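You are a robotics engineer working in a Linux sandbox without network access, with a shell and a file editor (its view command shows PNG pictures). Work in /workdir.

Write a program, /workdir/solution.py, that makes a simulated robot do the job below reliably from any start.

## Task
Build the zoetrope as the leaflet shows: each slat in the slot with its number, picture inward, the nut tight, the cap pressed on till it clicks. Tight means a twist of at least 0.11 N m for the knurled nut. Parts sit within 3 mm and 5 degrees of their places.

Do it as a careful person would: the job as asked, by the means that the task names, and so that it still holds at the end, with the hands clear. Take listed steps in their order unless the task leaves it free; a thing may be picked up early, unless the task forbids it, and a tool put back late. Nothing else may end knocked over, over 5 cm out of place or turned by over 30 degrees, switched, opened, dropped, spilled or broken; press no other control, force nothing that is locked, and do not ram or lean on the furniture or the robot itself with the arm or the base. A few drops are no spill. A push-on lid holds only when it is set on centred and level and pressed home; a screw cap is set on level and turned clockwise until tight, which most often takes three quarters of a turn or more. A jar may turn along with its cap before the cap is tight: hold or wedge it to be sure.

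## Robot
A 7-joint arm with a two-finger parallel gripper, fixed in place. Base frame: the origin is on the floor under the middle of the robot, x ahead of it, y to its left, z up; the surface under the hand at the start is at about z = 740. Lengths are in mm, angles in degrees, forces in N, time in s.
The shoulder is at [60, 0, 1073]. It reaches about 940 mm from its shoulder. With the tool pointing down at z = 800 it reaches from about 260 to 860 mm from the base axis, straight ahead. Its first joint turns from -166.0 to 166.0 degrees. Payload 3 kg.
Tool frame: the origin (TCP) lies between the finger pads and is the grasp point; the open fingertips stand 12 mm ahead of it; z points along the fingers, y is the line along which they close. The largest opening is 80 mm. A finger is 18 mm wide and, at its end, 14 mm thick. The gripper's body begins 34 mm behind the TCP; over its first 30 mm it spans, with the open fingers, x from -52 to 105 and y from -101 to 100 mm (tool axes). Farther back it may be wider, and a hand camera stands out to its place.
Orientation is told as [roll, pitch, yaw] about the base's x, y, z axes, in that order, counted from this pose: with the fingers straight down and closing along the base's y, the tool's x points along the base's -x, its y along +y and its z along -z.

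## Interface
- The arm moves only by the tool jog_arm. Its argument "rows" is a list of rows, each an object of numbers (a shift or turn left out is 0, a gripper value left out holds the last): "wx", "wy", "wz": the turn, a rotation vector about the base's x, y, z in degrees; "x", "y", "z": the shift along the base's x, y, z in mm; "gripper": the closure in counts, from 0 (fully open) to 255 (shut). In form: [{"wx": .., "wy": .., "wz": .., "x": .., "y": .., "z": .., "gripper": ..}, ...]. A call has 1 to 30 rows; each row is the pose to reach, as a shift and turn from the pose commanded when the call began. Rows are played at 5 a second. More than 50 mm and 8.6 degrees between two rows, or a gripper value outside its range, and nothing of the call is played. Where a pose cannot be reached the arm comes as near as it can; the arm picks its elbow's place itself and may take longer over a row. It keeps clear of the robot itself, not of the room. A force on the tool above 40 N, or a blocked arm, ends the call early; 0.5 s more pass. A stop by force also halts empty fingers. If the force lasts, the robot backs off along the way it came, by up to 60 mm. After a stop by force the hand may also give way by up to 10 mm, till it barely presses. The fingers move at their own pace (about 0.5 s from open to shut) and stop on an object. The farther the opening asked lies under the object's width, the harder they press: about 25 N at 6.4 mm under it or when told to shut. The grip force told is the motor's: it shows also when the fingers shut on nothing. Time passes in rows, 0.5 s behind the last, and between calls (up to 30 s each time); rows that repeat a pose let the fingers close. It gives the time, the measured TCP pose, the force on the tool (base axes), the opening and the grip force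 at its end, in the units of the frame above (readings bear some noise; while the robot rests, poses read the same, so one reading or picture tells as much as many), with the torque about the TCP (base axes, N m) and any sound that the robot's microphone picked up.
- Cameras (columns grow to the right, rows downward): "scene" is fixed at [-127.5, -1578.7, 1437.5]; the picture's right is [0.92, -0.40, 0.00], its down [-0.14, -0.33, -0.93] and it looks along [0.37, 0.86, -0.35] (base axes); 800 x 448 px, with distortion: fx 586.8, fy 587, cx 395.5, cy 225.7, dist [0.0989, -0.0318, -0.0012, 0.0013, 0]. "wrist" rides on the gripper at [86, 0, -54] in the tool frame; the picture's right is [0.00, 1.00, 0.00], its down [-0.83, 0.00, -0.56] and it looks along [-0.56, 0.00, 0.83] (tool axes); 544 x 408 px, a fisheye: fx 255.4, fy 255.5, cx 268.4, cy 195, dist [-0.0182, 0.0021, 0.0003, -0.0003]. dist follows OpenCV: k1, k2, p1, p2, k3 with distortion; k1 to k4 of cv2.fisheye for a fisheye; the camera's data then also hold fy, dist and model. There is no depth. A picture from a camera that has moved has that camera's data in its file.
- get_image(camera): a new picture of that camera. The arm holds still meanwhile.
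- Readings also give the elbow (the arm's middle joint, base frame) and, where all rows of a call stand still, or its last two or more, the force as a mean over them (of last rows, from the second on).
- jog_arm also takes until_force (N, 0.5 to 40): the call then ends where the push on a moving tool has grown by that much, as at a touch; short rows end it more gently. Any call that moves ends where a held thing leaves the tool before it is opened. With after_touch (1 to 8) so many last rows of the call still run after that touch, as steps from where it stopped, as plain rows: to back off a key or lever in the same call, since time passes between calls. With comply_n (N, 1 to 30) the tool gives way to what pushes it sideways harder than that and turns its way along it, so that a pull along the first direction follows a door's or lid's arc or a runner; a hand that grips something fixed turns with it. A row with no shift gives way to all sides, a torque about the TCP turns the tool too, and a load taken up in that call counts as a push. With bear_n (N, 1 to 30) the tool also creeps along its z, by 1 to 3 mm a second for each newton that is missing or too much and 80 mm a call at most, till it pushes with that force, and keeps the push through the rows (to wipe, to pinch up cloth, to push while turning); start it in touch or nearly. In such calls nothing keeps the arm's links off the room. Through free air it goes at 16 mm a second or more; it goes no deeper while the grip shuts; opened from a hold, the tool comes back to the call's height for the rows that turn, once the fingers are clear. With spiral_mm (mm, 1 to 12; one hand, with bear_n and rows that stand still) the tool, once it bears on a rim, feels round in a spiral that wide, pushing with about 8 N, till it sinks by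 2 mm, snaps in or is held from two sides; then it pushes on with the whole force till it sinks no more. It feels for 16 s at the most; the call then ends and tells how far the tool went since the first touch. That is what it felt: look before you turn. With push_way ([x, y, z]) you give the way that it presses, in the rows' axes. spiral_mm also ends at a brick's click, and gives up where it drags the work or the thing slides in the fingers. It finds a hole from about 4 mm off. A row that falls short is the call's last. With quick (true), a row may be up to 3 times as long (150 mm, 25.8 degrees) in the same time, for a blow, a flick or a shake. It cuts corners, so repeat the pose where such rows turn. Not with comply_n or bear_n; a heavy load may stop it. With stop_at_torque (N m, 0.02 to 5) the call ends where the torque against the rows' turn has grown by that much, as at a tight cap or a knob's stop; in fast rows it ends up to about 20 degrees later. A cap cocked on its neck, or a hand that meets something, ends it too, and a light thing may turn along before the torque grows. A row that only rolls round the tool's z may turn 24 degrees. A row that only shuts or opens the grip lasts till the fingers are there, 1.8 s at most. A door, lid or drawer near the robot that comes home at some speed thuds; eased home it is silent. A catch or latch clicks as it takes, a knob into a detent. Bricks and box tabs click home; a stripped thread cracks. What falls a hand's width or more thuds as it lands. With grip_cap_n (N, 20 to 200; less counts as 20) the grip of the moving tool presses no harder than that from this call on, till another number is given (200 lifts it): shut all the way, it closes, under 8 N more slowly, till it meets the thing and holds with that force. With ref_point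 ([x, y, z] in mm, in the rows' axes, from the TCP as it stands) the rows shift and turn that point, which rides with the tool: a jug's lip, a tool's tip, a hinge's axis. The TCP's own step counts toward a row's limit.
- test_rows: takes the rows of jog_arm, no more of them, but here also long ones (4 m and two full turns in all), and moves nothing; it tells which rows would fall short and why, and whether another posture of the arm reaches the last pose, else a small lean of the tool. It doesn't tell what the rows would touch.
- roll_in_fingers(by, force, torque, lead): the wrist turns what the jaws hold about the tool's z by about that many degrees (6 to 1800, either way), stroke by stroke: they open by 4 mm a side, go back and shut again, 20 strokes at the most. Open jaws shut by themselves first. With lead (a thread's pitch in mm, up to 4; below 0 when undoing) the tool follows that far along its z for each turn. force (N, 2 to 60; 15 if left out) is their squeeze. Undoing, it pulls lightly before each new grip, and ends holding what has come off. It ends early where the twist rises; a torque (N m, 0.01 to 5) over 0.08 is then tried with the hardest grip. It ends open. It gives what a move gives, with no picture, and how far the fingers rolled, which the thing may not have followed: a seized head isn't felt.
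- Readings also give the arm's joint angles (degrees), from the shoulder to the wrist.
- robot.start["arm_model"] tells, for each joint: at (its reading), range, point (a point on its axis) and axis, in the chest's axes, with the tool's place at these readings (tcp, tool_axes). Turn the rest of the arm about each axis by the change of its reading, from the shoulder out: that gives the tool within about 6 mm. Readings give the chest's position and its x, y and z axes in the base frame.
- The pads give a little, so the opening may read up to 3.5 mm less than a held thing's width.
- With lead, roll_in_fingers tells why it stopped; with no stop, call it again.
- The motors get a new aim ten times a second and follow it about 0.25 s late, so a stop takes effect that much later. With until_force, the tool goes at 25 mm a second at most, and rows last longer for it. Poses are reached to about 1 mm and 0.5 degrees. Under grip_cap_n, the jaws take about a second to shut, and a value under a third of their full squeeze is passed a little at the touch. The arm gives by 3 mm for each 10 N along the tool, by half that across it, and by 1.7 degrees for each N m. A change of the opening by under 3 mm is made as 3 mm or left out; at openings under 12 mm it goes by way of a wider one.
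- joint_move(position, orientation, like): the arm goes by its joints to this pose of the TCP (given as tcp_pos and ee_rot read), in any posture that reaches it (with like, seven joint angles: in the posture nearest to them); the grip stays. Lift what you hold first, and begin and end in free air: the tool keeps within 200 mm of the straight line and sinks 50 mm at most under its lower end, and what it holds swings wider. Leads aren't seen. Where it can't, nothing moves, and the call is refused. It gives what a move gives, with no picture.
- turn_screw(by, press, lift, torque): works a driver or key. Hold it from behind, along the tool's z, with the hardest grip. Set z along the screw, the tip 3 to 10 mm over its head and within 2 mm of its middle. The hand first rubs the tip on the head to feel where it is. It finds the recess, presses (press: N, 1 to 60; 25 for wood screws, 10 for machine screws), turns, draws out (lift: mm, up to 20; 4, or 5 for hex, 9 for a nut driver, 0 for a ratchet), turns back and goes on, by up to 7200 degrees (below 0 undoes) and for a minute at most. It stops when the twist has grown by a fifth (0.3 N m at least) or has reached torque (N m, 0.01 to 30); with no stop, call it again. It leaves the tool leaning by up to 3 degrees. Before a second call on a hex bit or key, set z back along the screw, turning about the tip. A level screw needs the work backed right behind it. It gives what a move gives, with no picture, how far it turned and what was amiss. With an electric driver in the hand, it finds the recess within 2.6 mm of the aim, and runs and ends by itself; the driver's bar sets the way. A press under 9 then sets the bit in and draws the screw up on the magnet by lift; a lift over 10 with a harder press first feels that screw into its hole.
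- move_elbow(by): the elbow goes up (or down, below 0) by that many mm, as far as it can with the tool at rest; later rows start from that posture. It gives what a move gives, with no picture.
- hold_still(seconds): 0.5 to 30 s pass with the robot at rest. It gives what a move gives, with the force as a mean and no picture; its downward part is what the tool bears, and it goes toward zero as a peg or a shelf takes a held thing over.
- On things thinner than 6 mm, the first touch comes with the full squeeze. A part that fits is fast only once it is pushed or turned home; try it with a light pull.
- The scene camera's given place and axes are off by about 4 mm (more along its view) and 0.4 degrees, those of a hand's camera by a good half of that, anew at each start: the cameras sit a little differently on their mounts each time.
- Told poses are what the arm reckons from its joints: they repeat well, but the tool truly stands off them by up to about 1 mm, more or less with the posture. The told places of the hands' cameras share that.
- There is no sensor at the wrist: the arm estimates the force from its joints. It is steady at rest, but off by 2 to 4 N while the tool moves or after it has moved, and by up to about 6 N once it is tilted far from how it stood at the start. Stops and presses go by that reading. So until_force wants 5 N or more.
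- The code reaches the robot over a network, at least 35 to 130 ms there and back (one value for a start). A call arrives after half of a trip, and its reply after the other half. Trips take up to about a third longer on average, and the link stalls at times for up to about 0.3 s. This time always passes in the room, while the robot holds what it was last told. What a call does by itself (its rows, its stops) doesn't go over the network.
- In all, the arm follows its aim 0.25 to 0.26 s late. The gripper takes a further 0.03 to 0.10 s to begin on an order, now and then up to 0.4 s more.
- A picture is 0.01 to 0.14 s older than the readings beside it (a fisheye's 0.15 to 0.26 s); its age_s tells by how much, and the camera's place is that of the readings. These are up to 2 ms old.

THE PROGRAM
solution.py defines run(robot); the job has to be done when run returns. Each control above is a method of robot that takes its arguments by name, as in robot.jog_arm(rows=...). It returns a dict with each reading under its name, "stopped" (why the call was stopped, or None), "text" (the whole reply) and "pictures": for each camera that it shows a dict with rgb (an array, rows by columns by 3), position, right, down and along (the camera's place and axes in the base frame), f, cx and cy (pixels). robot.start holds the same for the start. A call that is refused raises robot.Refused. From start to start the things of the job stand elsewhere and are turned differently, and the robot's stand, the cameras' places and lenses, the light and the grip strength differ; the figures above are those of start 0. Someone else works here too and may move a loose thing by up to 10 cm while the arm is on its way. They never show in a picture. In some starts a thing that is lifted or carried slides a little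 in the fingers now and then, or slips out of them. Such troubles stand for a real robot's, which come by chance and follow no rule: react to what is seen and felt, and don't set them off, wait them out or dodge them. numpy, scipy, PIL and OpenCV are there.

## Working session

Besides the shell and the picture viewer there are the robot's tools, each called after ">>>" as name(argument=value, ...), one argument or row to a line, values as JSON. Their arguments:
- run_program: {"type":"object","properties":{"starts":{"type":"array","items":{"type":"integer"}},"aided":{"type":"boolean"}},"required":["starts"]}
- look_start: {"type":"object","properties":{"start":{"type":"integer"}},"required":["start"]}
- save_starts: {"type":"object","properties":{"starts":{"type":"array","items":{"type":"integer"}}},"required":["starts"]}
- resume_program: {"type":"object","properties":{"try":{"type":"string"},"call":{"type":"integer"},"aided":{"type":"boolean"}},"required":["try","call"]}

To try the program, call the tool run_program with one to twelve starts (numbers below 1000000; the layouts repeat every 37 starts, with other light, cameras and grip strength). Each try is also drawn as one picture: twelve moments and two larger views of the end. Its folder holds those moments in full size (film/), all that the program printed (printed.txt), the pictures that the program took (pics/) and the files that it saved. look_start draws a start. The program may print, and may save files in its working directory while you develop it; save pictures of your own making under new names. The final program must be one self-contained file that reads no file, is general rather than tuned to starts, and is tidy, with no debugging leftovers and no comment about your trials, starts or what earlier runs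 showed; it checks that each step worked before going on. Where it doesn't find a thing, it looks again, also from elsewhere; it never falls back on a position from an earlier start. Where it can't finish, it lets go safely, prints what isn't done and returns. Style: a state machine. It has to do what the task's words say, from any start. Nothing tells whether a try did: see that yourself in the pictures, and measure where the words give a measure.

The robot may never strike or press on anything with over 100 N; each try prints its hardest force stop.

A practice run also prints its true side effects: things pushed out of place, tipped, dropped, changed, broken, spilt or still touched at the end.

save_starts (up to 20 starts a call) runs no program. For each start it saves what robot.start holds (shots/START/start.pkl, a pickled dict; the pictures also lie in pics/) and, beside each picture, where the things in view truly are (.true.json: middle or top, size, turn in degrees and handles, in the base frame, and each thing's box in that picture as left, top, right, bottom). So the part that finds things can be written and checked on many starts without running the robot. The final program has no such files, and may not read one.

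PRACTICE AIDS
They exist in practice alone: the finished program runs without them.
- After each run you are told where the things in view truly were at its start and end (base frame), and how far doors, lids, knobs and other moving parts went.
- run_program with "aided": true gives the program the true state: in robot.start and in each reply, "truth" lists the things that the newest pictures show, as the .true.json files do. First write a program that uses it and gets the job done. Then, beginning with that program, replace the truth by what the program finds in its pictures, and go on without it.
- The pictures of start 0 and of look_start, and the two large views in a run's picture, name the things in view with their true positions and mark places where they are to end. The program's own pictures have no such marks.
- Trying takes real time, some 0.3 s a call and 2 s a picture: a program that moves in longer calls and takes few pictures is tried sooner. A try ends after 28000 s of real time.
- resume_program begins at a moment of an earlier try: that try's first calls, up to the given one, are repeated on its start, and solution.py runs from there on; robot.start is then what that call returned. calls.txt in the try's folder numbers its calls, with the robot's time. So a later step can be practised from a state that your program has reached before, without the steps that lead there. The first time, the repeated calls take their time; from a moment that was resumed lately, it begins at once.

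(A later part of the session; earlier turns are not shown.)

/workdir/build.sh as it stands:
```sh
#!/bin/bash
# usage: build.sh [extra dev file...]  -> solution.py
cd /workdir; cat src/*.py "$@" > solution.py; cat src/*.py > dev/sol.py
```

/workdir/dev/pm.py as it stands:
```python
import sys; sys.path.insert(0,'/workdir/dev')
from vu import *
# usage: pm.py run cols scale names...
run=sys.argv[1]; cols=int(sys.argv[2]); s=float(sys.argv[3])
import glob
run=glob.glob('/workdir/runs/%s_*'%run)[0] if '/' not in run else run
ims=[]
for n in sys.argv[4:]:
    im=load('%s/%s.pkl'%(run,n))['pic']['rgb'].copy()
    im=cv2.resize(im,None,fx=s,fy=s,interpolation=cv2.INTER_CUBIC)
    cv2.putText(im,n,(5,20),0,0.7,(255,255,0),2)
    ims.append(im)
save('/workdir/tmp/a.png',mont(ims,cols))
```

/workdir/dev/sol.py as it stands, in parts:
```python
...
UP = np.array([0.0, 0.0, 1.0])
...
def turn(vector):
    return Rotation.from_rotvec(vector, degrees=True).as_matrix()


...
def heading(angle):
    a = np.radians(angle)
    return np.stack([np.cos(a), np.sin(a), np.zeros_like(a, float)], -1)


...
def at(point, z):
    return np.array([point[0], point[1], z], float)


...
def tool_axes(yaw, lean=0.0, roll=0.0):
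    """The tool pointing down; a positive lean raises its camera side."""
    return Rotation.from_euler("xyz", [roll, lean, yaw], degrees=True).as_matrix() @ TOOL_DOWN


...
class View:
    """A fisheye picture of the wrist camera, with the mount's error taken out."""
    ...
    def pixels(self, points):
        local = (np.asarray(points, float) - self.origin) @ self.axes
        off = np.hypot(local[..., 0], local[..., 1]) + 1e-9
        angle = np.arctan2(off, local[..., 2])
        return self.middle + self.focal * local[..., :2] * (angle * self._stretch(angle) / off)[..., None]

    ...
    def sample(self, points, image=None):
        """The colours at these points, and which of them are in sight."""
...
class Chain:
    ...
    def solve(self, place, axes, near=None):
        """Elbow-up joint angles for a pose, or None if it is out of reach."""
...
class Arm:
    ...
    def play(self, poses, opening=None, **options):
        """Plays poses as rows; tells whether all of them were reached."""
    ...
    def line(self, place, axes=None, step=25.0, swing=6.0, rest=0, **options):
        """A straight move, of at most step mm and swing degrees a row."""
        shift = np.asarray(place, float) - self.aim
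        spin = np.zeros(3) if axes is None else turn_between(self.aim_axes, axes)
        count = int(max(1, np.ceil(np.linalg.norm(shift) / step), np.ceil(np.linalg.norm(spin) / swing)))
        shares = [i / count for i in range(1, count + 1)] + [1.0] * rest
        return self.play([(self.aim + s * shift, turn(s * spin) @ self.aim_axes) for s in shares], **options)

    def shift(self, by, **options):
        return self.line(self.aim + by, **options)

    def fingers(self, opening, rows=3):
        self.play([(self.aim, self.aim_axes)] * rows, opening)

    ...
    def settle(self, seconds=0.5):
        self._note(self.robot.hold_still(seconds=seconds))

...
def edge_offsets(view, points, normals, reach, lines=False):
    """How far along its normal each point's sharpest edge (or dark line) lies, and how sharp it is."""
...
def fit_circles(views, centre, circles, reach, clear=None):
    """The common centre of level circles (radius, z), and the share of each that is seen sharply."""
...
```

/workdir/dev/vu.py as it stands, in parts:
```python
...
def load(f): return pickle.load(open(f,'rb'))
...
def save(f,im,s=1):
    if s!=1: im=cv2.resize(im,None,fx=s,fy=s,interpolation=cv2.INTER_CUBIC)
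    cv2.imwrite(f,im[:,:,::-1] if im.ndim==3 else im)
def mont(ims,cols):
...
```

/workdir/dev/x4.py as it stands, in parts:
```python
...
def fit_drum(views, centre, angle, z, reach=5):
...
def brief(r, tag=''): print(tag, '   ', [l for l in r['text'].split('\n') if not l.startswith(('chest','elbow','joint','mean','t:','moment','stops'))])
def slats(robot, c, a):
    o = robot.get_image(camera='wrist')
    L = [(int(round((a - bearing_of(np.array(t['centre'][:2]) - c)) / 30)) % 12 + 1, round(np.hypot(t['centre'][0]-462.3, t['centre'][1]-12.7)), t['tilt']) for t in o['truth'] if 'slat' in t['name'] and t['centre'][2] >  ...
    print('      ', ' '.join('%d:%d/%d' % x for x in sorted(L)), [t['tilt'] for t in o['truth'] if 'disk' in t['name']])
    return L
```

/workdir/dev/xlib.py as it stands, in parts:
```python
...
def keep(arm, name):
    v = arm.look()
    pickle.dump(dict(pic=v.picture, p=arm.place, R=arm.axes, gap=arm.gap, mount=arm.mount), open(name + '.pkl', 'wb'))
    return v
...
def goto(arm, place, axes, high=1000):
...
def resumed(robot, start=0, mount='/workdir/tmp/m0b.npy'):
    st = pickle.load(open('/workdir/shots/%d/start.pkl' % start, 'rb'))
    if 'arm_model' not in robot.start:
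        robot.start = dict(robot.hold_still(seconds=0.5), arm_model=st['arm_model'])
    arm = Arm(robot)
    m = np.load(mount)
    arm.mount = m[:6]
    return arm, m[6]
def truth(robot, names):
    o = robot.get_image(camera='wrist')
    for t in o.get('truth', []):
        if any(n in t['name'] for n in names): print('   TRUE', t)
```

View /workdir/tmp/b.png

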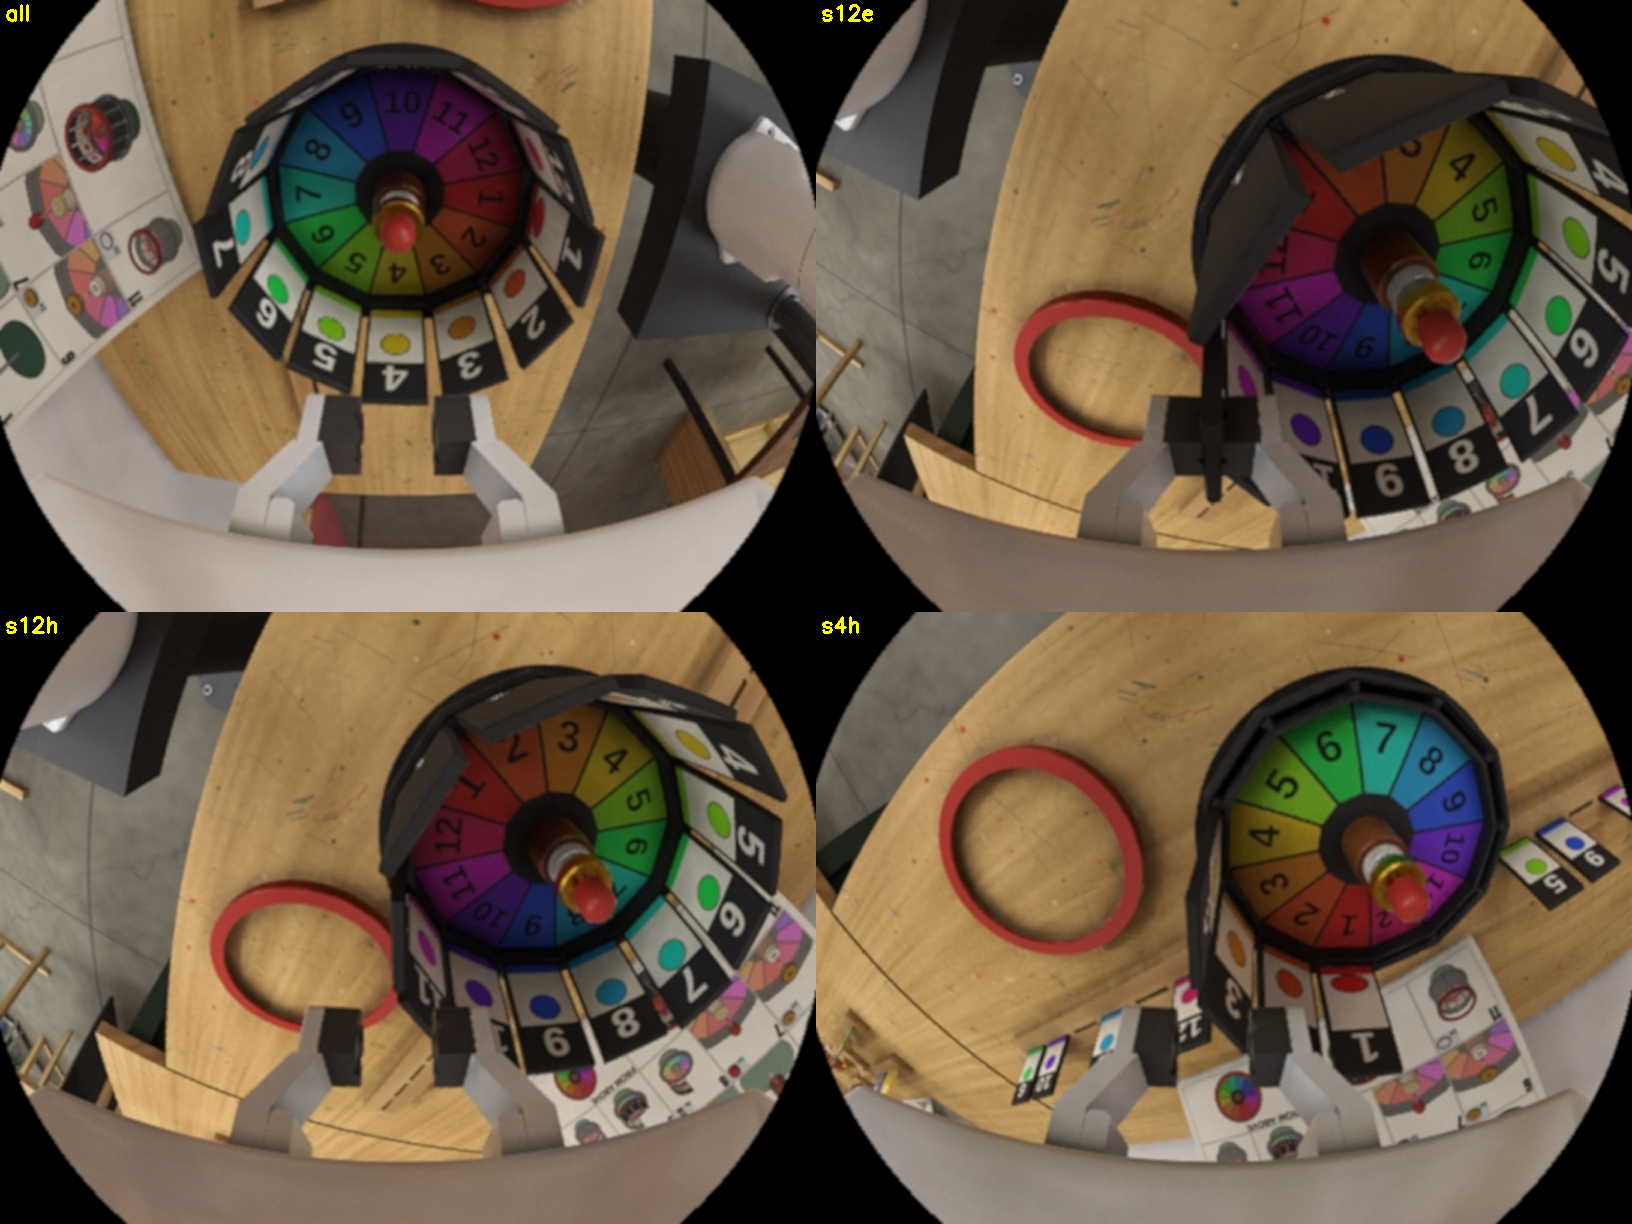

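View /workdir/tmp/a.png

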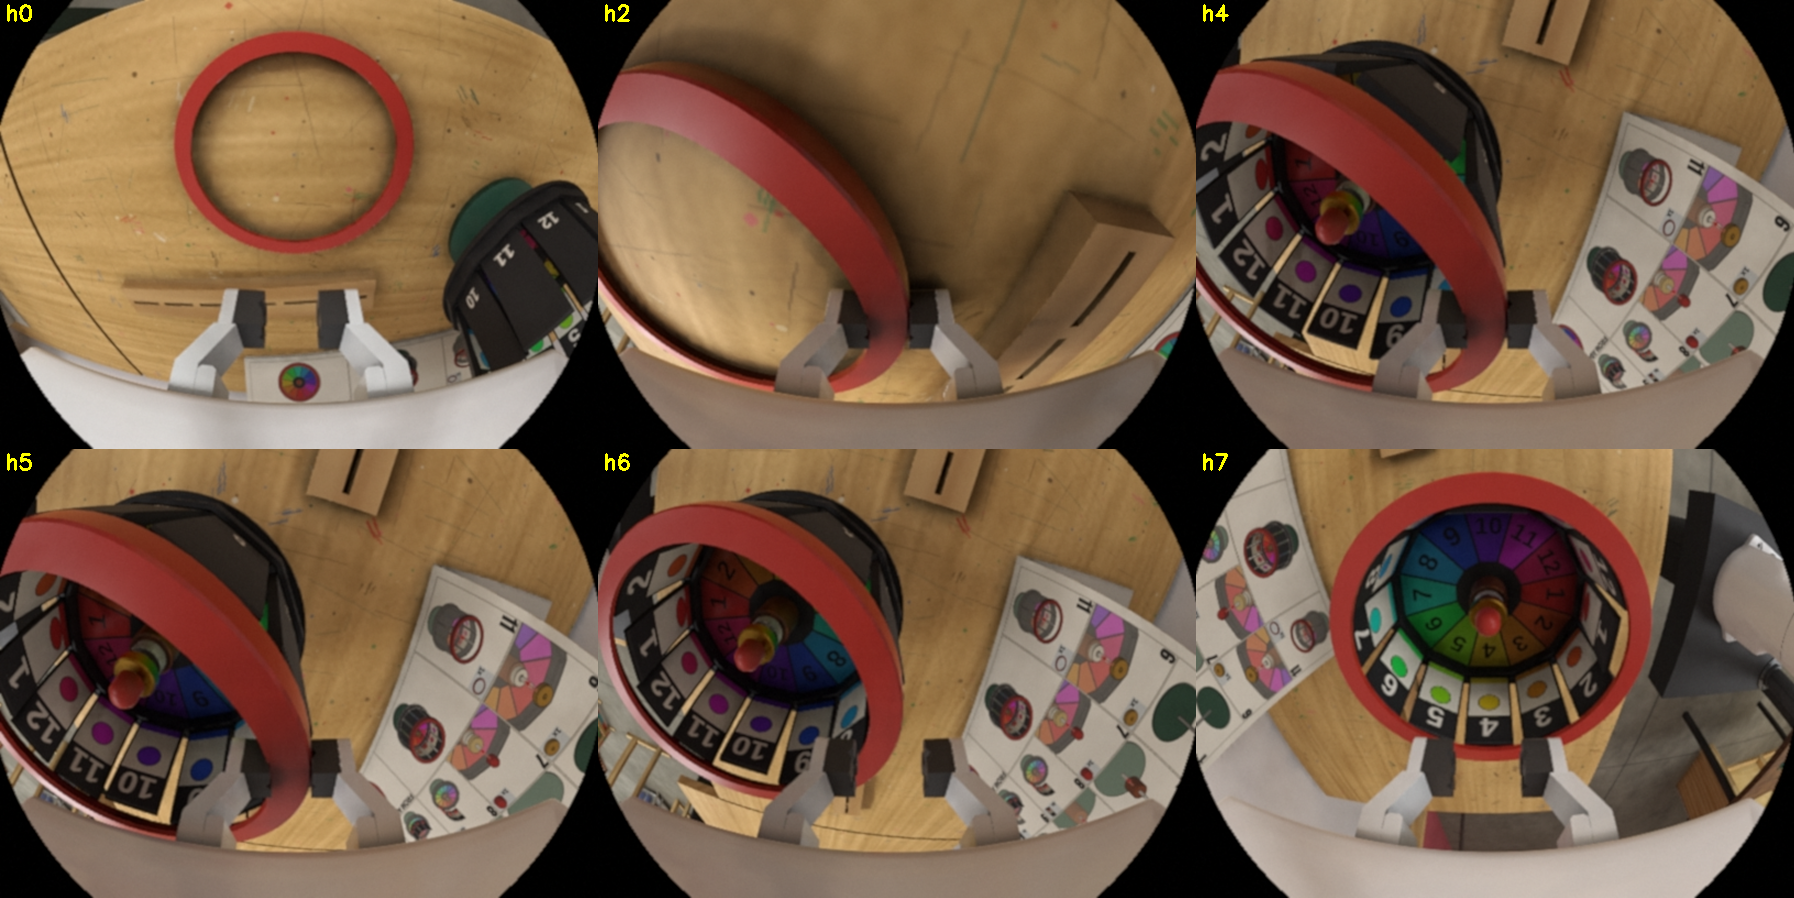

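View /workdir/tmp/l1.png

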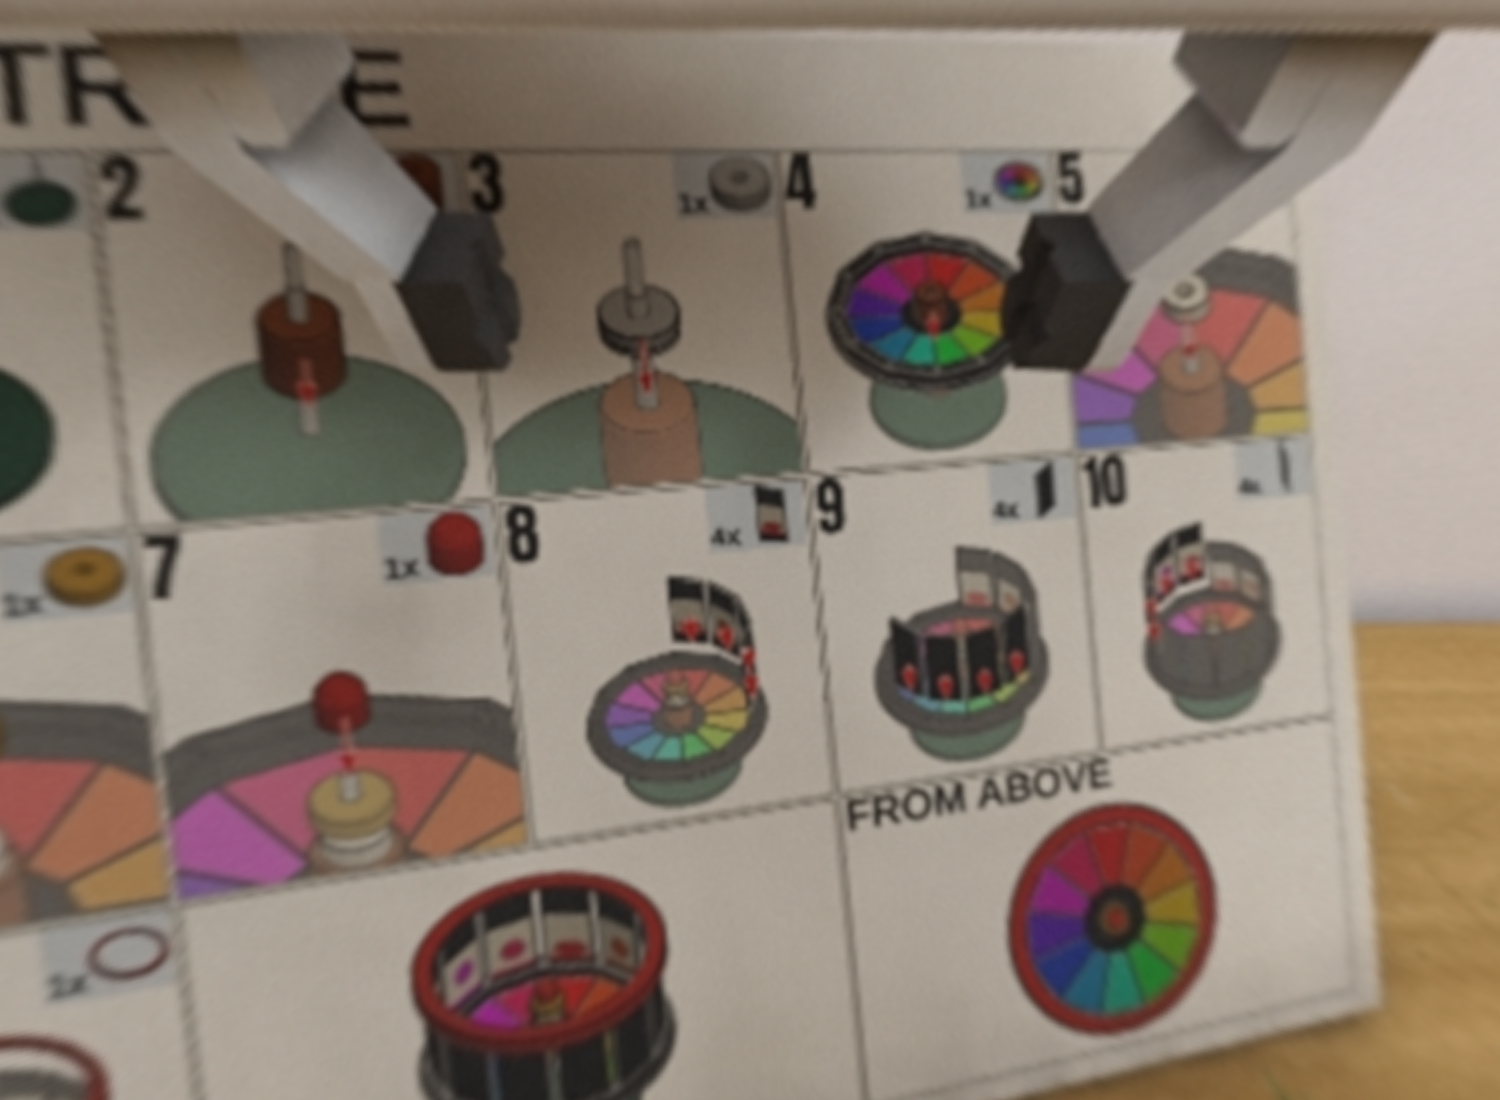

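```bash
cd /workdir && cut -c1-200 runs/024_start0/printed.txt | tail -8; cat > dev/x14.py <<'EOF'
SL = {7:(565,415,-90),2:(565,363,-90),11:(565,311,-90),4:(565,259,-90),9:(565,207,-90),5:(565,155,-90),12:(548,-162,-84),1:(554,-214,-84),8:(559,-266,-84),3:(564,-317,-84),10:(570,-369,-84),6:(575,-421,-84)}
def run(robot):
    arm, table = resumed(robot)
    table = 739.5
    c = np.array([461.6, 12.8]); a = -28.2
    zf = table + 74.2
    ch = arm.chain
    def slotpose(k, a, flip):
        slot = a - 30 * (k - 1)
        return at(c, 0) + 87.9 * heading(slot), tool_axes(slot + (90 if flip else -90))
    def ok(p, R): return ch.solve(at(p, 900), R) is not None and ch.solve(at(p, 990), R) is not None
    for k in range(1, 13):
        x, y, yaw = SL[k]
        p = np.array([x - 0.6, y, 0])
        for flip in (1, 0):
            R = tool_axes(yaw + 180 * flip)
            q, R2 = slotpose(k, a, flip)
            if ok(p, R) and ok(q, R2): break
        else:
            print('no way', k); return
        goto(arm, at(p, 875), R, 990); arm.fingers(24)
        arm.line(at(p, table + 102 - 8), step=15, rest=2)
        arm.fingers(0, 3)
        arm.shift([0, 0, 25], step=8)
        if arm.gap < 3: print('lost', k); return
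        goto(arm, at(q, table + 82.7 + 88 + 8), R2, 1020); v = keep(arm, 's%de' % k)
        if arm.gap < 3: print('lost', k); return
        c, a, n = fit_drum([v], c, a, zf, 3); print(k, end=' ')
        q, R2 = slotpose(k, a, flip)
        arm.line(at(q, arm.aim[2]), R2, rest=2)
        arm.line(at(q, 905), step=2, until_force=7); arm.line(at(q, 902.2), step=1, rest=3); print('   at', arm.place, arm.force)
        if arm.place[2] > 904: print('stuck'); keep(arm, 'stuck'); return
        if k < 12 and not all(ch.solve(at(slotpose(k + 1, a, f)[0], 900), tool_axes(0)) is not None for f in (0, 1)):
            by = 0
            while by < 30 * (12 - k) and ok(*slotpose(k, a + by + 30, flip)): by += 30
            print('turn', by)
            z = arm.aim[2]
            arm.play([(at(slotpose(k, a + d, flip)[0], z), slotpose(k, a + d, flip)[1]) for d in list(np.arange(3, by + 0.1, 3)) + [by] * 2])
            a += by
        arm.fingers(8.5, 8); print('   gap', arm.gap)
        arm.shift([0, 0, 24], step=6)
        arm.shift([0, 0, 26]); v = keep(arm, 's%dh' % k)
        c, a, n = fit_drum([v], c, a, zf, 3); L = slats(robot, c, a)
    goto(arm, at(c, 1000), tool_axes(90), 1000); keep(arm, 'all0'); L = slats(robot, c, a)
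    print('straighten')
    for k in sorted(x[0] for x in L if x[2] > 1):
        for flip in (1, 0):
            q, R = slotpose(k, a, flip)
            if ok(q, R): break
        else:
            print('no reach', k)
            q, R = slotpose(k, a, 1)
        if ok(q, R): goto(arm, at(q, 935), R, 950)
        else: arm.line(at(arm.aim, 950)); arm.line(at(q, 950), R); brief(arm.reply)
        arm.fingers(26)
        arm.line(at(q, 908), step=10, rest=2)
        arm.fingers(8, 8); print(k, arm.gap)
        arm.shift([0, 0, 18], step=6)
        arm.shift([0, 0, 30]); keep(arm, 'c%d' % k); slats(robot, c, a)
    goto(arm, at(c, 1000), tool_axes(90), 1000); v = keep(arm, 'all'); c, a, n = fit_drum([v], c, a, zf, 3); print(c, a); slats(robot, c, a)
    h = np.array([383.7, -222.8])
    d = a + 15 + 180
    R = tool_axes(d - 90)
    goto(arm, at(at(h, 0) + 92 * heading(d), 800), R, 1000); arm.fingers(36)
    arm.line(at(arm.aim, table + 14), step=10, rest=2)
    arm.fingers(0)
    arm.shift([0, 0, 30], step=10)
    if arm.gap < 3: print('lost hoop'); return
    goto(arm, at(at(c, 0) + 92 * heading(d), 931), R, 980); v = keep(arm, 'h4')
    if arm.gap < 3: print('lost hoop'); return
    print(fit_circles([v], c, [(99.5, 931), (84, 931)], 4))
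    for j in range(14):
        arm.shift([0, 0, -2], rest=2); print(arm.place, arm.force)
        if j % 2: keep(arm, 'j%d' % j); slats(robot, c, a)
        if arm.force[2] > 3: break
    keep(arm, 'h5')
    arm.fingers(24); arm.shift([0, 0, 40]); keep(arm, 'h6'); slats(robot, c, a)
    goto(arm, at(c, 1000), tool_axes(90), 1000); keep(arm, 'h7'); slats(robot, c, a)
    truth(robot, ['hoop', 'rim'])
    arm.settle()
EOF
./build.sh dev/xlib.py dev/x4.py dev/x14.py
```

```text
   after [461.45  13.15] 180.0095319879659 120
11 1 [460.99  13.21] 180.01316606791192 116
     ['tcp_pos: [417.6, -63.1, 900.4]', 'ee_rot: [0.2, 0.0, -30.0]', 'wrist_force: [-0.2, 1.6, 1.1]', 'finger_gap: 4.9', 'grasp_force: 25.1', "stopped in row 12: the force on the tool changed by as mu
   after [461.24  13.27] 179.95156126052794 117
12 1 [461.45  13.39] 179.93412863689355 109
     ['tcp_pos: [385.9, -30.7, 899.7]', 'ee_rot: [0.0, 0.0, -59.9]', 'wrist_force: [-1.4, 0.6, 1.6]', 'finger_gap: 4.9', 'grasp_force: 24.7', "stopped in row 12: the force on the tool changed by as mu
   after [461.44  13.33] 179.6391678006491 111
[([375.0, 14.0, 862.0], 1), ([384.0, 59.0, 862.0], 4), ([417.0, 93.0, 862.0], 4), ([463.0, 104.0, 862.0], 4), ([508.0, 92.0, 862.0], 4), ([541.0, 58.0, 862.0], 4), ([553.0, 12.0, 862.0], 4), ([541.0, 
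```

>>> resume_program(
  try="022_start0",
  call=300,
  aided=true,
)

```text
start 0: the program ran to its end; ended at 950 s after 346 calls; force stops 0; side effects: none; picture: runs/030_start0/film.png
truly, at the start (base frame, mm): iron foot middle [463.0, 12.0, 809.0], turned 15.0 degrees; wooden column middle [498.0, 369.0, 758.0], turned -89.0 degrees; thrust bearing middle [677.0, 202.0, 745.0], turned 76.0 degrees; slotted drum disk middle [396.0, 229.0, 757.0], turned -88.0 degrees; nylon collar middle [635.0, -464.0, 744.0], turned -85.0 degrees; picture slat middle [554.0, -214.0, 794.0], turned -84.0 degrees; picture slat middle [565.0, 363.0, 794.0], turned -90.0 degrees; picture slat middle [564.0, -317.0, 794.0], turned -84.0 degrees; picture slat middle [565.0, 259.0, 794.0], turned -90.0 degrees; picture slat middle [565.0, 155.0, 794.0], turned -90.0 degrees; picture slat middle [575.0, -421.0, 794.0], turned -84.0 degrees; picture slat middle [565.0, 415.0, 794.0], turned -90.0 degrees; picture slat middle [559.0, -266.0, 794.0], turned -84.0 degrees; picture slat middle [565.0, 207.0, 794.0], turned -90.0 degrees; picture slat middle [570.0, -369.0, 794.0], turned -84.0 degrees; picture slat middle [565.0, 311.0, 794.0], turned -90.0 degrees
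truly, at the end (base frame, mm): iron foot middle [462.0, 13.0, 809.0], turned 15.0 degrees; wooden column middle [462.0, 13.0, 780.0], turned -179.0 degrees; slotted drum disk middle [462.0, 13.0, 825.0], turned 87.0 degrees; nylon collar middle [462.0, 13.0, 846.0], turned 115.0 degrees; picture slat middle [371.0, 17.0, 862.0], turned 87.0 degrees; picture slat middle [385.0, 62.0, 862.0], turned 57.0 degrees; picture slat middle [420.0, 94.0, 862.0], turned 27.0 degrees; picture slat middle [466.0, 104.0, 862.0], turned -3.0 degrees; picture slat middle [510.0, 90.0, 862.0], turned -33.0 degrees; picture slat middle [540.0, 53.0, 862.0], turned -63.0 degrees; picture slat middle [549.0, 9.0, 862.0], turned -93.0 degrees; picture slat middle [536.0, -35.0, 862.0], turned -122.0 degrees; picture slat middle [501.0, -63.0, 862.0], turned -153.0 degrees; picture slat middle [458.0, -72.0, 862.0], turned 177.0 degrees; picture slat middle [414.0, -62.0, 862.0], turned 148.0 degrees; picture slat middle [383.0, -28.0, 862.0], turned 118.0 degrees
88/0 6:88/0 [0]
7    at [549.8  12.7 902.4] [-1.4  1.7 -0.5]
   gap 8.1
       1:91/4 2:92/5 3:92/5 4:91/5 5:88/0 6:88/0 7:87/1 [0]
8    at [537.8 -31.9 902.6] [ 0.7  1.4 -0.7]
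   gap 8.1
       1:91/4 2:92/4 3:92/4 4:91/4 5:88/0 6:88/0 7:88/0 8:88/0 [0]
9    at [504.  -64.8 902.4] [-0.3  2.2  0. ]
   gap 8.1
       1:91/4 2:92/4 3:92/4 4:91/4 5:88/0 6:88/0 7:88/0 8:88/0 9:88/0 [0]
10    at [458.5 -74.6 902.5] [-0.4  1.3 -0.2]
   gap 8.1
       1:91/4 2:92/4 3:92/4 4:91/4 5:88/0 6:87/0 7:88/0 8:87/0 9:88/0 10:87/1 [0]
11    at [414.3 -61.3 902.6] [-0.2  0.5  0.4]
   gap 8.1
       1:91/4 2:92/4 3:92/4 4:91/4 5:88/0 6:88/0 7:88/0 8:88/0 9:87/0 10:87/1 11:88/0 [0]
12    at [383.4 -27.2 902.1] [-1.   1.1  0.6]
   gap 8.1
       1:92/4 2:92/4 3:92/4 4:91/4 5:88/0 6:87/0 7:88/0 8:88/0 9:88/0 10:88/0 11:88/0 12:88/0 [0]
       1:92/4 2:92/4 3:92/4 4:91/4 5:88/0 6:87/0 7:88/0 8:88/0 9:88/0 10:88/0 11:88/0 12:88/0 [0]
straighten
no reach 1
     ['tcp_pos: [373.5, 19.3, 950.1]', 'ee_rot: [0.1, -0.1, -93.9]', 'wrist_force: [-0.5, 2.1, -0.6]', 'finger_gap: 8.1', 'grasp_force: 0.0']
1 8.1
       1:92/4 2:92/4 3:92/4 4:91/4 5:88/0 6:87/0 7:88/0 8:88/0 9:88/0 10:88/0 11:88/0 12:88/0 [0]
2 7.8
       1:92/4 2:92/4 3:92/4 4:91/4 5:88/0 6:87/0 7:88/0 8:88/0 9:88/0 10:88/0 11:88/0 12:88/0 [0]
3 7.8
       1:92/4 2:92/4 3:90/1 4:91/4 5:88/0 6:87/0 7:88/0 8:88/0 9:88/0 10:88/0 11:88/0 12:88/0 [0]
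4 7.8
       1:92/4 2:92/4 3:89/0 4:88/0 5:88/0 6:87/0 7:88/0 8:88/0 9:88/0 10:88/0 11:88/0 12:88/0 [0]
[461.14  12.88] 176.33567635812463
       1:92/4 2:92/4 3:89/0 4:88/0 5:88/0 6:87/0 7:88/0 8:88/0 9:88/0 10:88/0 11:88/0 12:88/0 [0]
(array([463.46,  12.12]), [np.float64(0.5789473684210527), np.float64(0.782608695652174)], array([-0.04,  0.03]))
[551.7  31.  929.3] [-0.5  1.6 -1.6]
[551.8  31.2 927. ] [-1.1  1.8 -0.9]
       1:92/4 2:92/4 3:92/4 4:87/1 5:91/4 6:88/0 7:88/0 8:88/0 9:89/1 10:86/2 11:88/0 12:88/0 [0]
[552.   31.  925.7] [-1.3  1.7 -0.7]
[552.   31.  924.2] [-1.4  1.7  1. ]
       1:92/4 2:92/4 3:92/5 4:92/5 5:91/5 6:88/1 7:88/1 8:88/1 9:84/5 10:84/5 11:87/1 12:87/1 [1]
[551.9  30.5 922.3] [-1.   2.6  2.1]
[551.9  30.6 920.1] [-0.8  2.2  1.9]
       1:91/4 2:91/4 3:92/5 4:92/5 5:91/4 6:88/1 7:88/1 8:87/1 9:84/5 10:84/5 11:87/1 12:87/1 [1]
[552.1  30.7 919.8] [-0.5  1.5  3.8]
       1:91/4 2:92/4 3:92/4 4:91/4 5:91/4 6:88/0 7:87/0 8:88/0 9:85/4 10:85/4 11:89/1 12:89/1 [0]
       1:91/4 2:92/4 3:92/4 4:91/4 5:91/4 6:88/0 7:87/0 8:88/0 9:85/4 10:85/4 11:89/1 12:89/1 [0]
```

```bash
cd /workdir && head -22 runs/030_start0/printed.txt | cut -c1-200; tail -5 runs/030_start0/printed.txt | cut -c1-300; python3 dev/pm.py 030 3 1.1 all0 c1 all h4 h5 h7
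```

```text
1    at [539.8 -28.9 902.3] [-1.3  1.   0.6]
   gap 8.1
       1:87/0 [0]
2    at [507.7 -62.5 902.4] [-1.1  1.7  0.9]
   gap 8.1
       1:88/1 2:87/0 [0]
3    at [463.2 -75.3 902.9] [-1.   2.1  0.3]
   gap 8.1
       1:91/4 2:91/4 3:88/0 [0]
4    at [418.1 -63.  902.8] [-0.9  1.3  0.1]
   gap 8.1
       1:91/5 2:91/5 3:92/5 4:89/1 [1]
5    at [385.4 -30.3 902.8] [-0.2  1.1 -1. ]
turn 210
   gap 8.1
       1:91/4 2:92/5 3:92/5 4:91/5 5:88/0 [0]
6    at [538.4  56.7 902.9] [-0.4  1.7 -0.2]
   gap 8.1
       1:91/4 2:92/5 3:92/5 4:91/5 5:88/0 6:88/0 [0]
7    at [549.8  12.7 902.4] [-1.4  1.7 -0.5]
   gap 8.1
       1:91/4 2:92/5 3:92/5 4:91/5 5:88/0 6:88/0 7:87/1 [0]
[551.9  30.6 920.1] [-0.8  2.2  1.9]
       1:91/4 2:91/4 3:92/5 4:92/5 5:91/4 6:88/1 7:88/1 8:87/1 9:84/5 10:84/5 11:87/1 12:87/1 [1]
[552.1  30.7 919.8] [-0.5  1.5  3.8]
       1:91/4 2:92/4 3:92/4 4:91/4 5:91/4 6:88/0 7:87/0 8:88/0 9:85/4 10:85/4 11:89/1 12:89/1 [0]
       1:91/4 2:92/4 3:92/4 4:91/4 5:91/4 6:88/0 7:87/0 8:88/0 9:85/4 10:85/4 11:89/1 12:89/1 [0]
```

View /workdir/tmp/a.png

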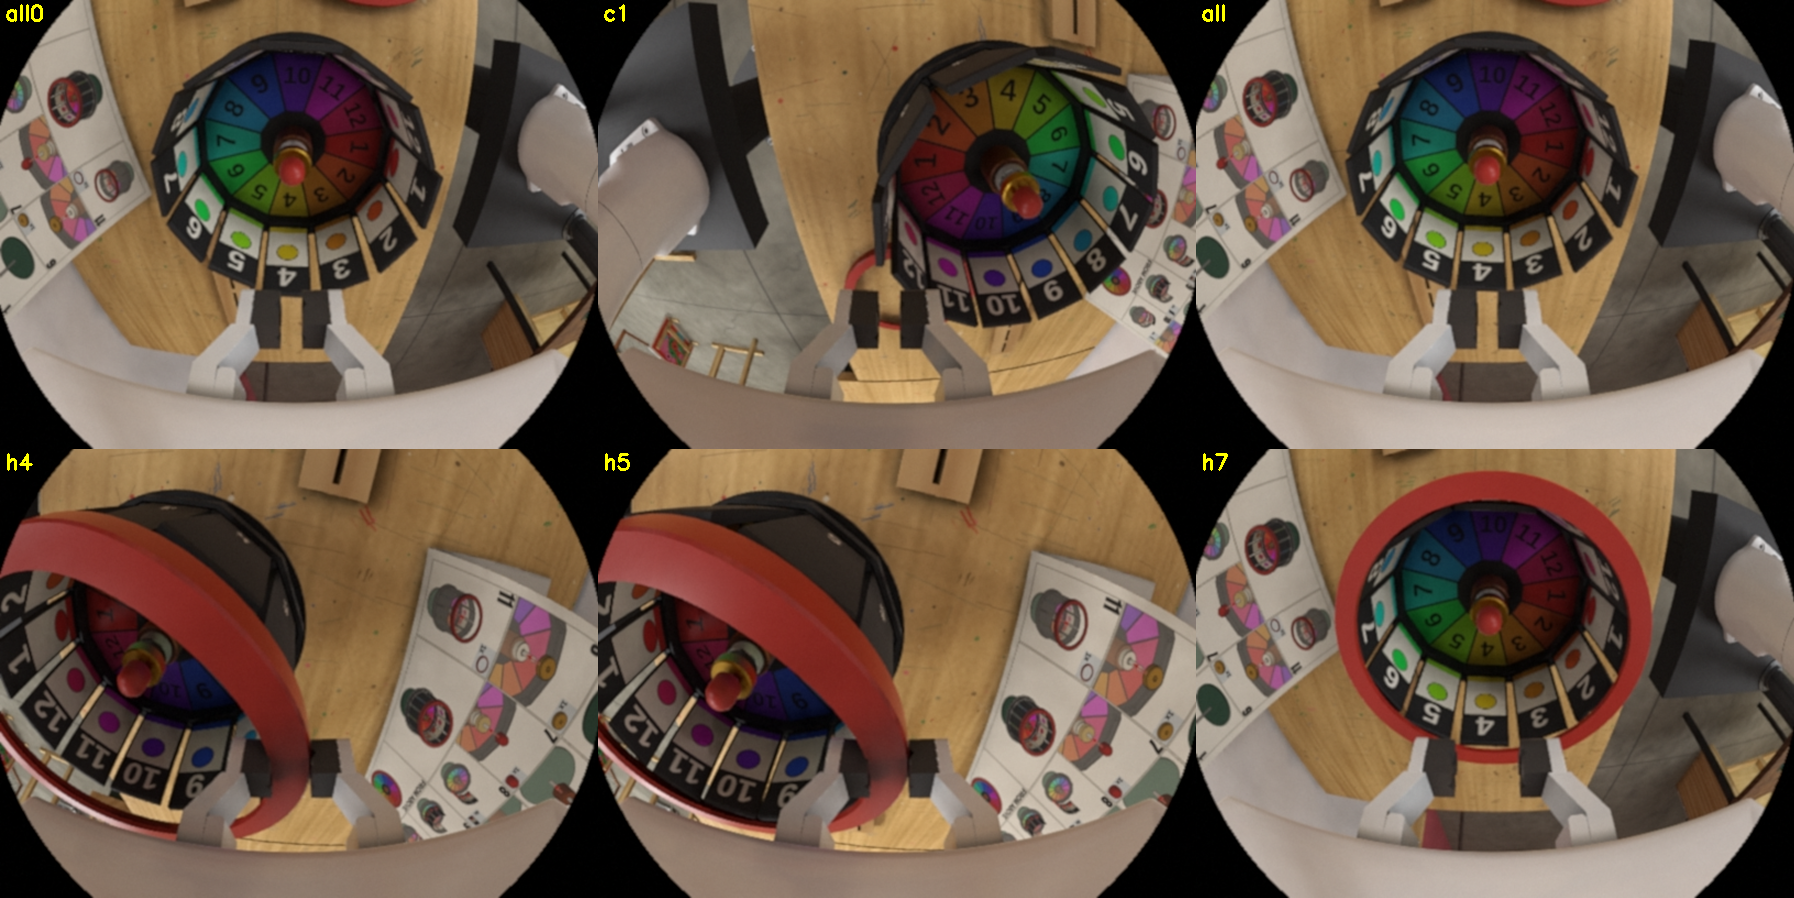

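```bash
cd /workdir
grep -n "get_image" runs/030_start0/calls.txt | tail -32 | cut -c1-100; head -3 runs/030_start0/calls.txt | cut -c1-200; wc -l runs/030_start0/calls.txt
cat > dev/t1.py <<'EOF'
import sys; sys.path.insert(0,'/workdir/dev')
from sol import *
from vu import load, save, mont, plane
np.set_printoptions(precision=2, suppress=True, linewidth=170)
def V(f):
    d = load(f); return View(d['pic'], d['mount'], d['gap'])
v = V('/workdir/runs/030_start0/all.pkl')
c = np.array([461.14, 12.88, 0]); a = 176.34
ims = []
for name in ['all0', 'h7']:
  v = V('/workdir/runs/030_start0/%s.pkl' % name)
  for k in range(1, 13):
    n = heading(a - 30 * (k - 1)); t = heading(a - 30 * (k - 1) - 90)
    u, h = np.meshgrid(np.arange(-30, 30, 0.4), np.arange(110, -5, -0.4))
    P = at(c, 813.7) + 85.4 * n + u[..., None] * t + h[..., None] * UP
    im, ok = v.sample(P)
    im = np.clip(im * 1.5, 0, 255).astype(np.uint8)
    for hh in (64.5, 96, 20): im[int((110 - hh) / 0.4), ::6] = (255, 0, 0)
    ims.append(im)
save('/workdir/tmp/a.png', mont(ims, 12))
EOF
python3 dev/t1.py
```

```text
513:513 773.8 s get_image
525:525 791.7 s get_image
533:533 802.6 s get_image
534:534 802.7 s get_image
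546:546 824.1 s get_image
554:554 835.2 s get_image
555:555 835.3 s get_image
559:559 841.8 s get_image
560:560 841.9 s get_image
569:569 860.2 s get_image
570:570 860.4 s get_image
579:579 874.6 s get_image
580:580 874.8 s get_image
589:589 888.7 s get_image
590:590 888.8 s get_image
599:599 900.0 s get_image
600:600 900.1 s get_image
604:604 904.7 s get_image
605:605 904.8 s get_image
616:616 923.5 s get_image
620:620 927.1 s get_image
621:621 927.3 s get_image
625:625 930.9 s get_image
626:626 931.0 s get_image
630:630 934.6 s get_image
631:631 934.7 s get_image
634:634 937.2 s get_image
638:638 941.2 s get_image
639:639 941.3 s get_image
643:643 948.1 s get_image
644:644 948.2 s get_image
645:645 948.4 s get_image
1 2.1 s joint_move
2 2.9 s jog_arm
3 4.0 s hold_still
646 runs/030_start0/calls.txt
```

View /workdir/tmp/a.png

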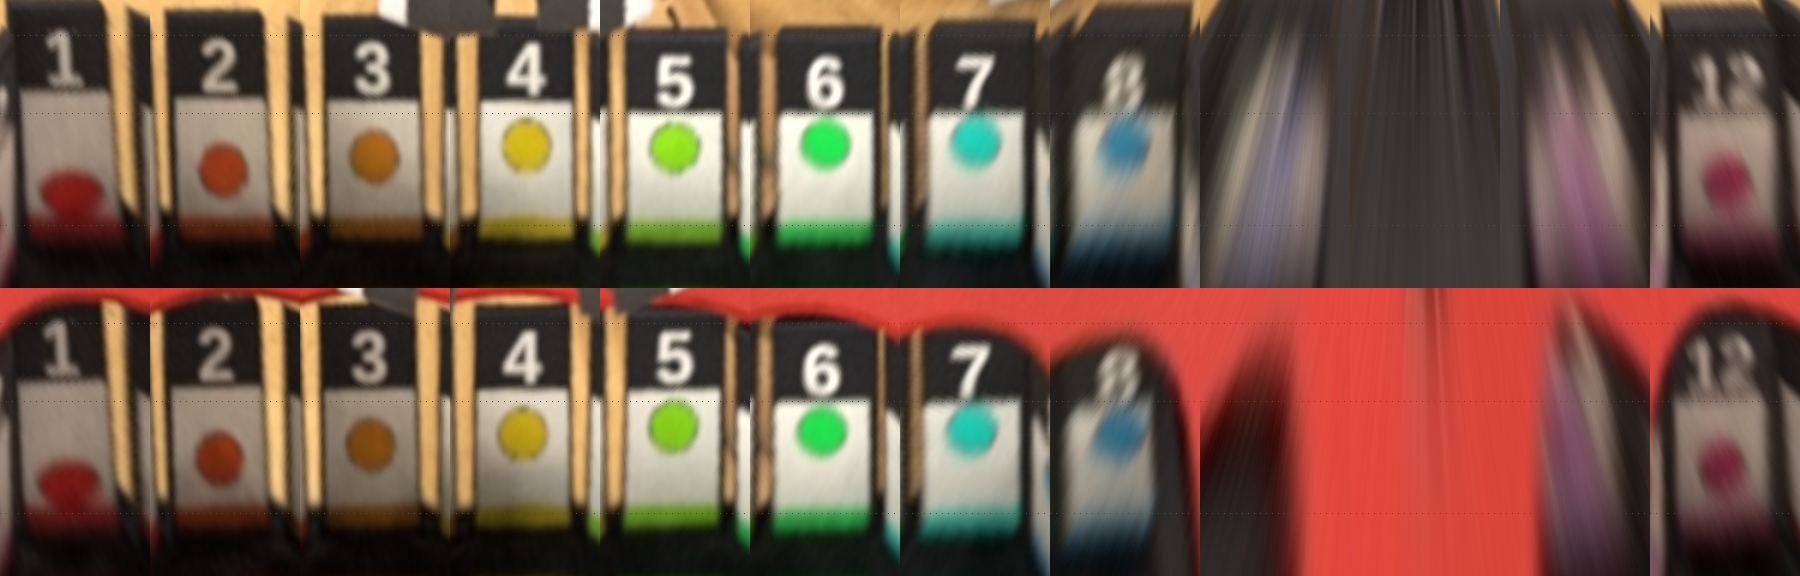

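```bash
cd /workdir && cp src/50_edges.py dev/old_edges.py && cat > src/55_outline.py <<'EOF'
def unit(vectors):
    return vectors / (np.linalg.norm(vectors, axis=-1, keepdims=True) + 1e-9)


def fit_outline(views, outline, start, spread, reach, lines=False):
    """Moves a model's outline onto the edges in the pictures.

    outline(x, view) gives points, their tangents and a mask of those that face the camera.
    Tells the fitted x, and for each view which points are in sight and which lie on an edge.
    """
    start, spread = np.array(start, float), np.array(spread, float)
    x = start.copy()
    for reach in (reach, max(reach / 2, 1.0), max(reach / 4, 1.0), 1.0):
        slopes, values, weights, visible = [], [], [], []
        for view in views:
            points, tangents, facing = outline(x, view)
            normals = unit(np.cross(tangents, points - view.origin))
            offsets, sharp, shown = edge_offsets(view, points, normals, reach, lines)
            moved = [outline(x + 0.01 * step, view)[0] - points for step in np.eye(len(x))]
            slopes.append(np.einsum("kij,ij->ik", moved, normals) / 0.01)
            values.append(offsets)
            weights.append(np.clip(sharp / (0.15 if lines else 0.08), 0, 1) ** 2 * facing)
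            visible.append(shown & facing)
        slopes, values, weights = map(np.concatenate, (slopes, values, weights))
        step, left = robust_solve2(slopes, values, weights, reach / 4, spread, start - x)
        x = x + step
    good = (weights > 0.1) & (abs(left) < 0.6)
    return x, np.array(visible), good.reshape(len(views), -1)


def robust_solve2(slopes, values, weights, scale, spread, expected):
    """Weighted least squares that lets go of outliers and keeps within a spread of what is expected."""
    answer, stiff = np.zeros(slopes.shape[1]), (scale / spread) ** 2
    for width in (4, 2, 1, 1, 1):
        w = weights / (1 + ((values - slopes @ answer) / (width * scale)) ** 2) ** 2
        answer = np.linalg.solve((slopes.T * w) @ slopes + np.diag(stiff), (slopes.T * w) @ values + stiff * expected)
    return answer, values - slopes @ answer


def hoop_outline(x, view):
    """x holds the middle of the hoop's top and its tilt."""
    axes = turn([x[3], x[4], 0])
    out = heading(np.arange(0, 360, 4.0)) @ axes.T
    along = np.cross(axes[:, 2], out)
    outer, inner = x[:3] + x[5] * out, x[:3] + x[6] * out
    outside = ((view.origin - outer) * out).sum(1) > 0
    wall_hidden = ((view.origin - inner) * out).sum(1) > 0
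    points = np.r_[outer, outer - 14 * axes[:, 2], inner]
    return points, np.tile(along, (3, 1)), np.r_[~outside, outside, wall_hidden | True]


def slat_leans(views, centre, angle, floor):
    """How far each slat leans outward, from the top edge of its white panel; nan if it is not seen."""
    leans = np.arange(-6.5, 6.6, 0.25)
    across = np.r_[-17:-10:2, 11:18:2]
    rise = 64.5 + np.array([-2.6, -1.0, 1.0, 2.6])
    found = np.full(12, np.nan)
    for k in range(12):
        out = heading(angle - 30 * k)
        up = np.cos(np.radians(leans))[:, None] * UP + np.sin(np.radians(leans))[:, None] * out
        foot = at(centre, floor) + 85.4 * out + across[:, None] * np.cross(UP, out)
        points = foot + rise[:, None, None] * up[:, None, None]
        total, weight = 0.0, 0.0
        for view in views:
            sight = unit(view.origin - points.mean((0, 1, 2)))
            facing = -sight @ out
            bright, shown = view.sample(points)
            if facing < 0.25 or not shown.all():
                continue
            bright = np.log(bright.min(-1) + 10).mean(-1)
            contrast = bright[:, :2].mean(1) - bright[:, 2:].mean(1)
            if contrast.max() > 0.4:
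                total, weight = total + facing * leans[contrast.argmax()], weight + facing
        if weight:
            found[k] = total / weight
    return found
EOF
./build.sh; cat > dev/t1.py <<'EOF'
import sys; sys.path.insert(0,'/workdir/dev')
from sol import *
from vu import load, save, mont, plane
np.set_printoptions(precision=2, suppress=True, linewidth=170)
def V(f):
    d = load(f); return View(d['pic'], d['mount'], d['gap'])
exec(open('/workdir/dev/x4.py').read())
c = np.array([461.14, 12.88, 0]); a = 176.34
for name in ['all0', 'c1', 'c2', 'c3', 'c4', 'all', 'h4', 'h5', 'h6', 'h7']:
  v = V('/workdir/runs/030_start0/%s.pkl' % name)
  c2, a2, n = fit_drum([v], c, a, 813.7, 3)
  print(name, c2, round(a2, 1), n, slat_leans([v], c2, a2, 813.7))
ims = []
for run, name, z in [('025', 'h0', 753.5), ('030', 'h4', 931), ('030', 'j1', 927),('030', 'h5', 922), ('030', 'h6', 924), ('030', 'h7', 924), ('025', 'h4', 931), ('025', 'h7', 924)]:
  v = V('/workdir/runs/%s_start0/%s.pkl' % (run, name))
  st = [383.7, -222.8] if name == 'h0' else [462, 12.5]
  x, vis, good = fit_outline([v], hoop_outline, [*st, z, 0, 0, 99.5, 84], [10, 10, 10, 5, 5, .01, .5] if name != 'h0' else [10, 10, .01, .01, .01, 3, 3], 5)
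  print(name, x, vis.reshape(3, -1).sum(1), good.reshape(3, -1).sum(1), load('/workdir/runs/%s_start0/%s.pkl' % (run, name))['p'])
  im = cv2.resize(v.picture['rgb'], None, fx=1.5, fy=1.5, interpolation=cv2.INTER_CUBIC)
  P = v.pixels(hoop_outline(x, v)[0])
  for p, s, g in zip(P, vis[0], good[0]):
    if s: cv2.circle(im, tuple(((p + .5) * 1.5 - .5).round().astype(int)), 1, (0, 255, 0) if g else (0, 0, 255), -1)
  ims.append(im)
save('/workdir/tmp/a.png', mont([ims[i] for i in (0, 1, 4, 5)], 2))
EOF
python3 dev/t1.py
```

```text
all0 [461.2   12.84] 176.3 127 [4.75 5.25 5.5   nan 1.25 0.75 0.5   nan  nan  nan  nan  nan]
c1 [460.99  13.52] 176.3 115 [ nan  nan  nan  nan 0.25 0.75 1.25 1.25 1.5   nan  nan  nan]
c2 [460.71  13.17] 176.3 113 [  nan   nan   nan   nan   nan  1.25  1.25  1.    0.5  -0.25   nan   nan]
c3 [461.38  13.4 ] 176.3 116 [ nan  nan  nan  nan  nan  nan 0.5  1.   1.5  1.   0.25  nan]
c4 [461.59  13.45] 176.3 112 [ nan  nan  nan  nan  nan  nan  nan 0.25 1.   0.5  0.75 0.25]
all [461.14  12.88] 176.3 128 [4.75 5.   1.    nan 1.   0.5  0.5   nan  nan  nan  nan  nan]
h4 [461.77  13.94] 176.1 45 [4.75  nan  nan  nan  nan  nan  nan  nan  nan  nan 0.75 0.25]
h5 [458.95  14.06] 179.3 30 [  nan   nan   nan   nan   nan   nan   nan   nan   nan   nan  0.75 -0.25]
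h6 [461.69  13.56] 177.3 65 [4.5  4.5   nan  nan  nan  nan  nan  nan  nan  nan 1.   0.75]
h7 [461.35  12.8 ] 177.4 126 [4.5  5.   5.25  nan 4.75 0.75 0.25  nan  nan  nan  nan  nan]
h0 [ 382.6  -223.13  753.5    -0.      0.     98.19   83.37] [90  0 90] [89  0 70] [ 383.7 -222.8  900.6]
h4 [461.07  12.06 930.85  -0.04   2.23  99.5   84.02] [ 0 17 16] [ 0 16 16] [551.6  30.8 931.8]
j1 [461.17  12.06 926.44  -0.23   2.12  99.5   84.02] [ 0 17 15] [ 0 16 15] [551.9  31.2 927.1]
h5 [462.03  11.44 921.3    3.26   3.84  99.5   84.  ] [ 0 15 13] [ 0 15 13] [552.1  30.7 919.7]
h6 [461.76  10.77 922.79   1.69   0.37  99.5   84.22] [21 21 48] [ 1 16 30] [551.8  30.7 956.9]
h7 [460.53  12.04 918.38   4.26   2.19  99.5   84.33] [66  0 65] [66  0 36] [ 461.4   12.9 1000. ]
h4 [461.61  12.33 934.72  -0.46   0.11  99.5   83.99] [ 0 16 16] [ 0 14 16] [550.8  36.8 934.9]
h7 [459.71  12.93 920.9    0.36  -0.12  99.5   84.12] [66  0 65] [63  0 33] [ 461.6   12.5 1000.2]
```

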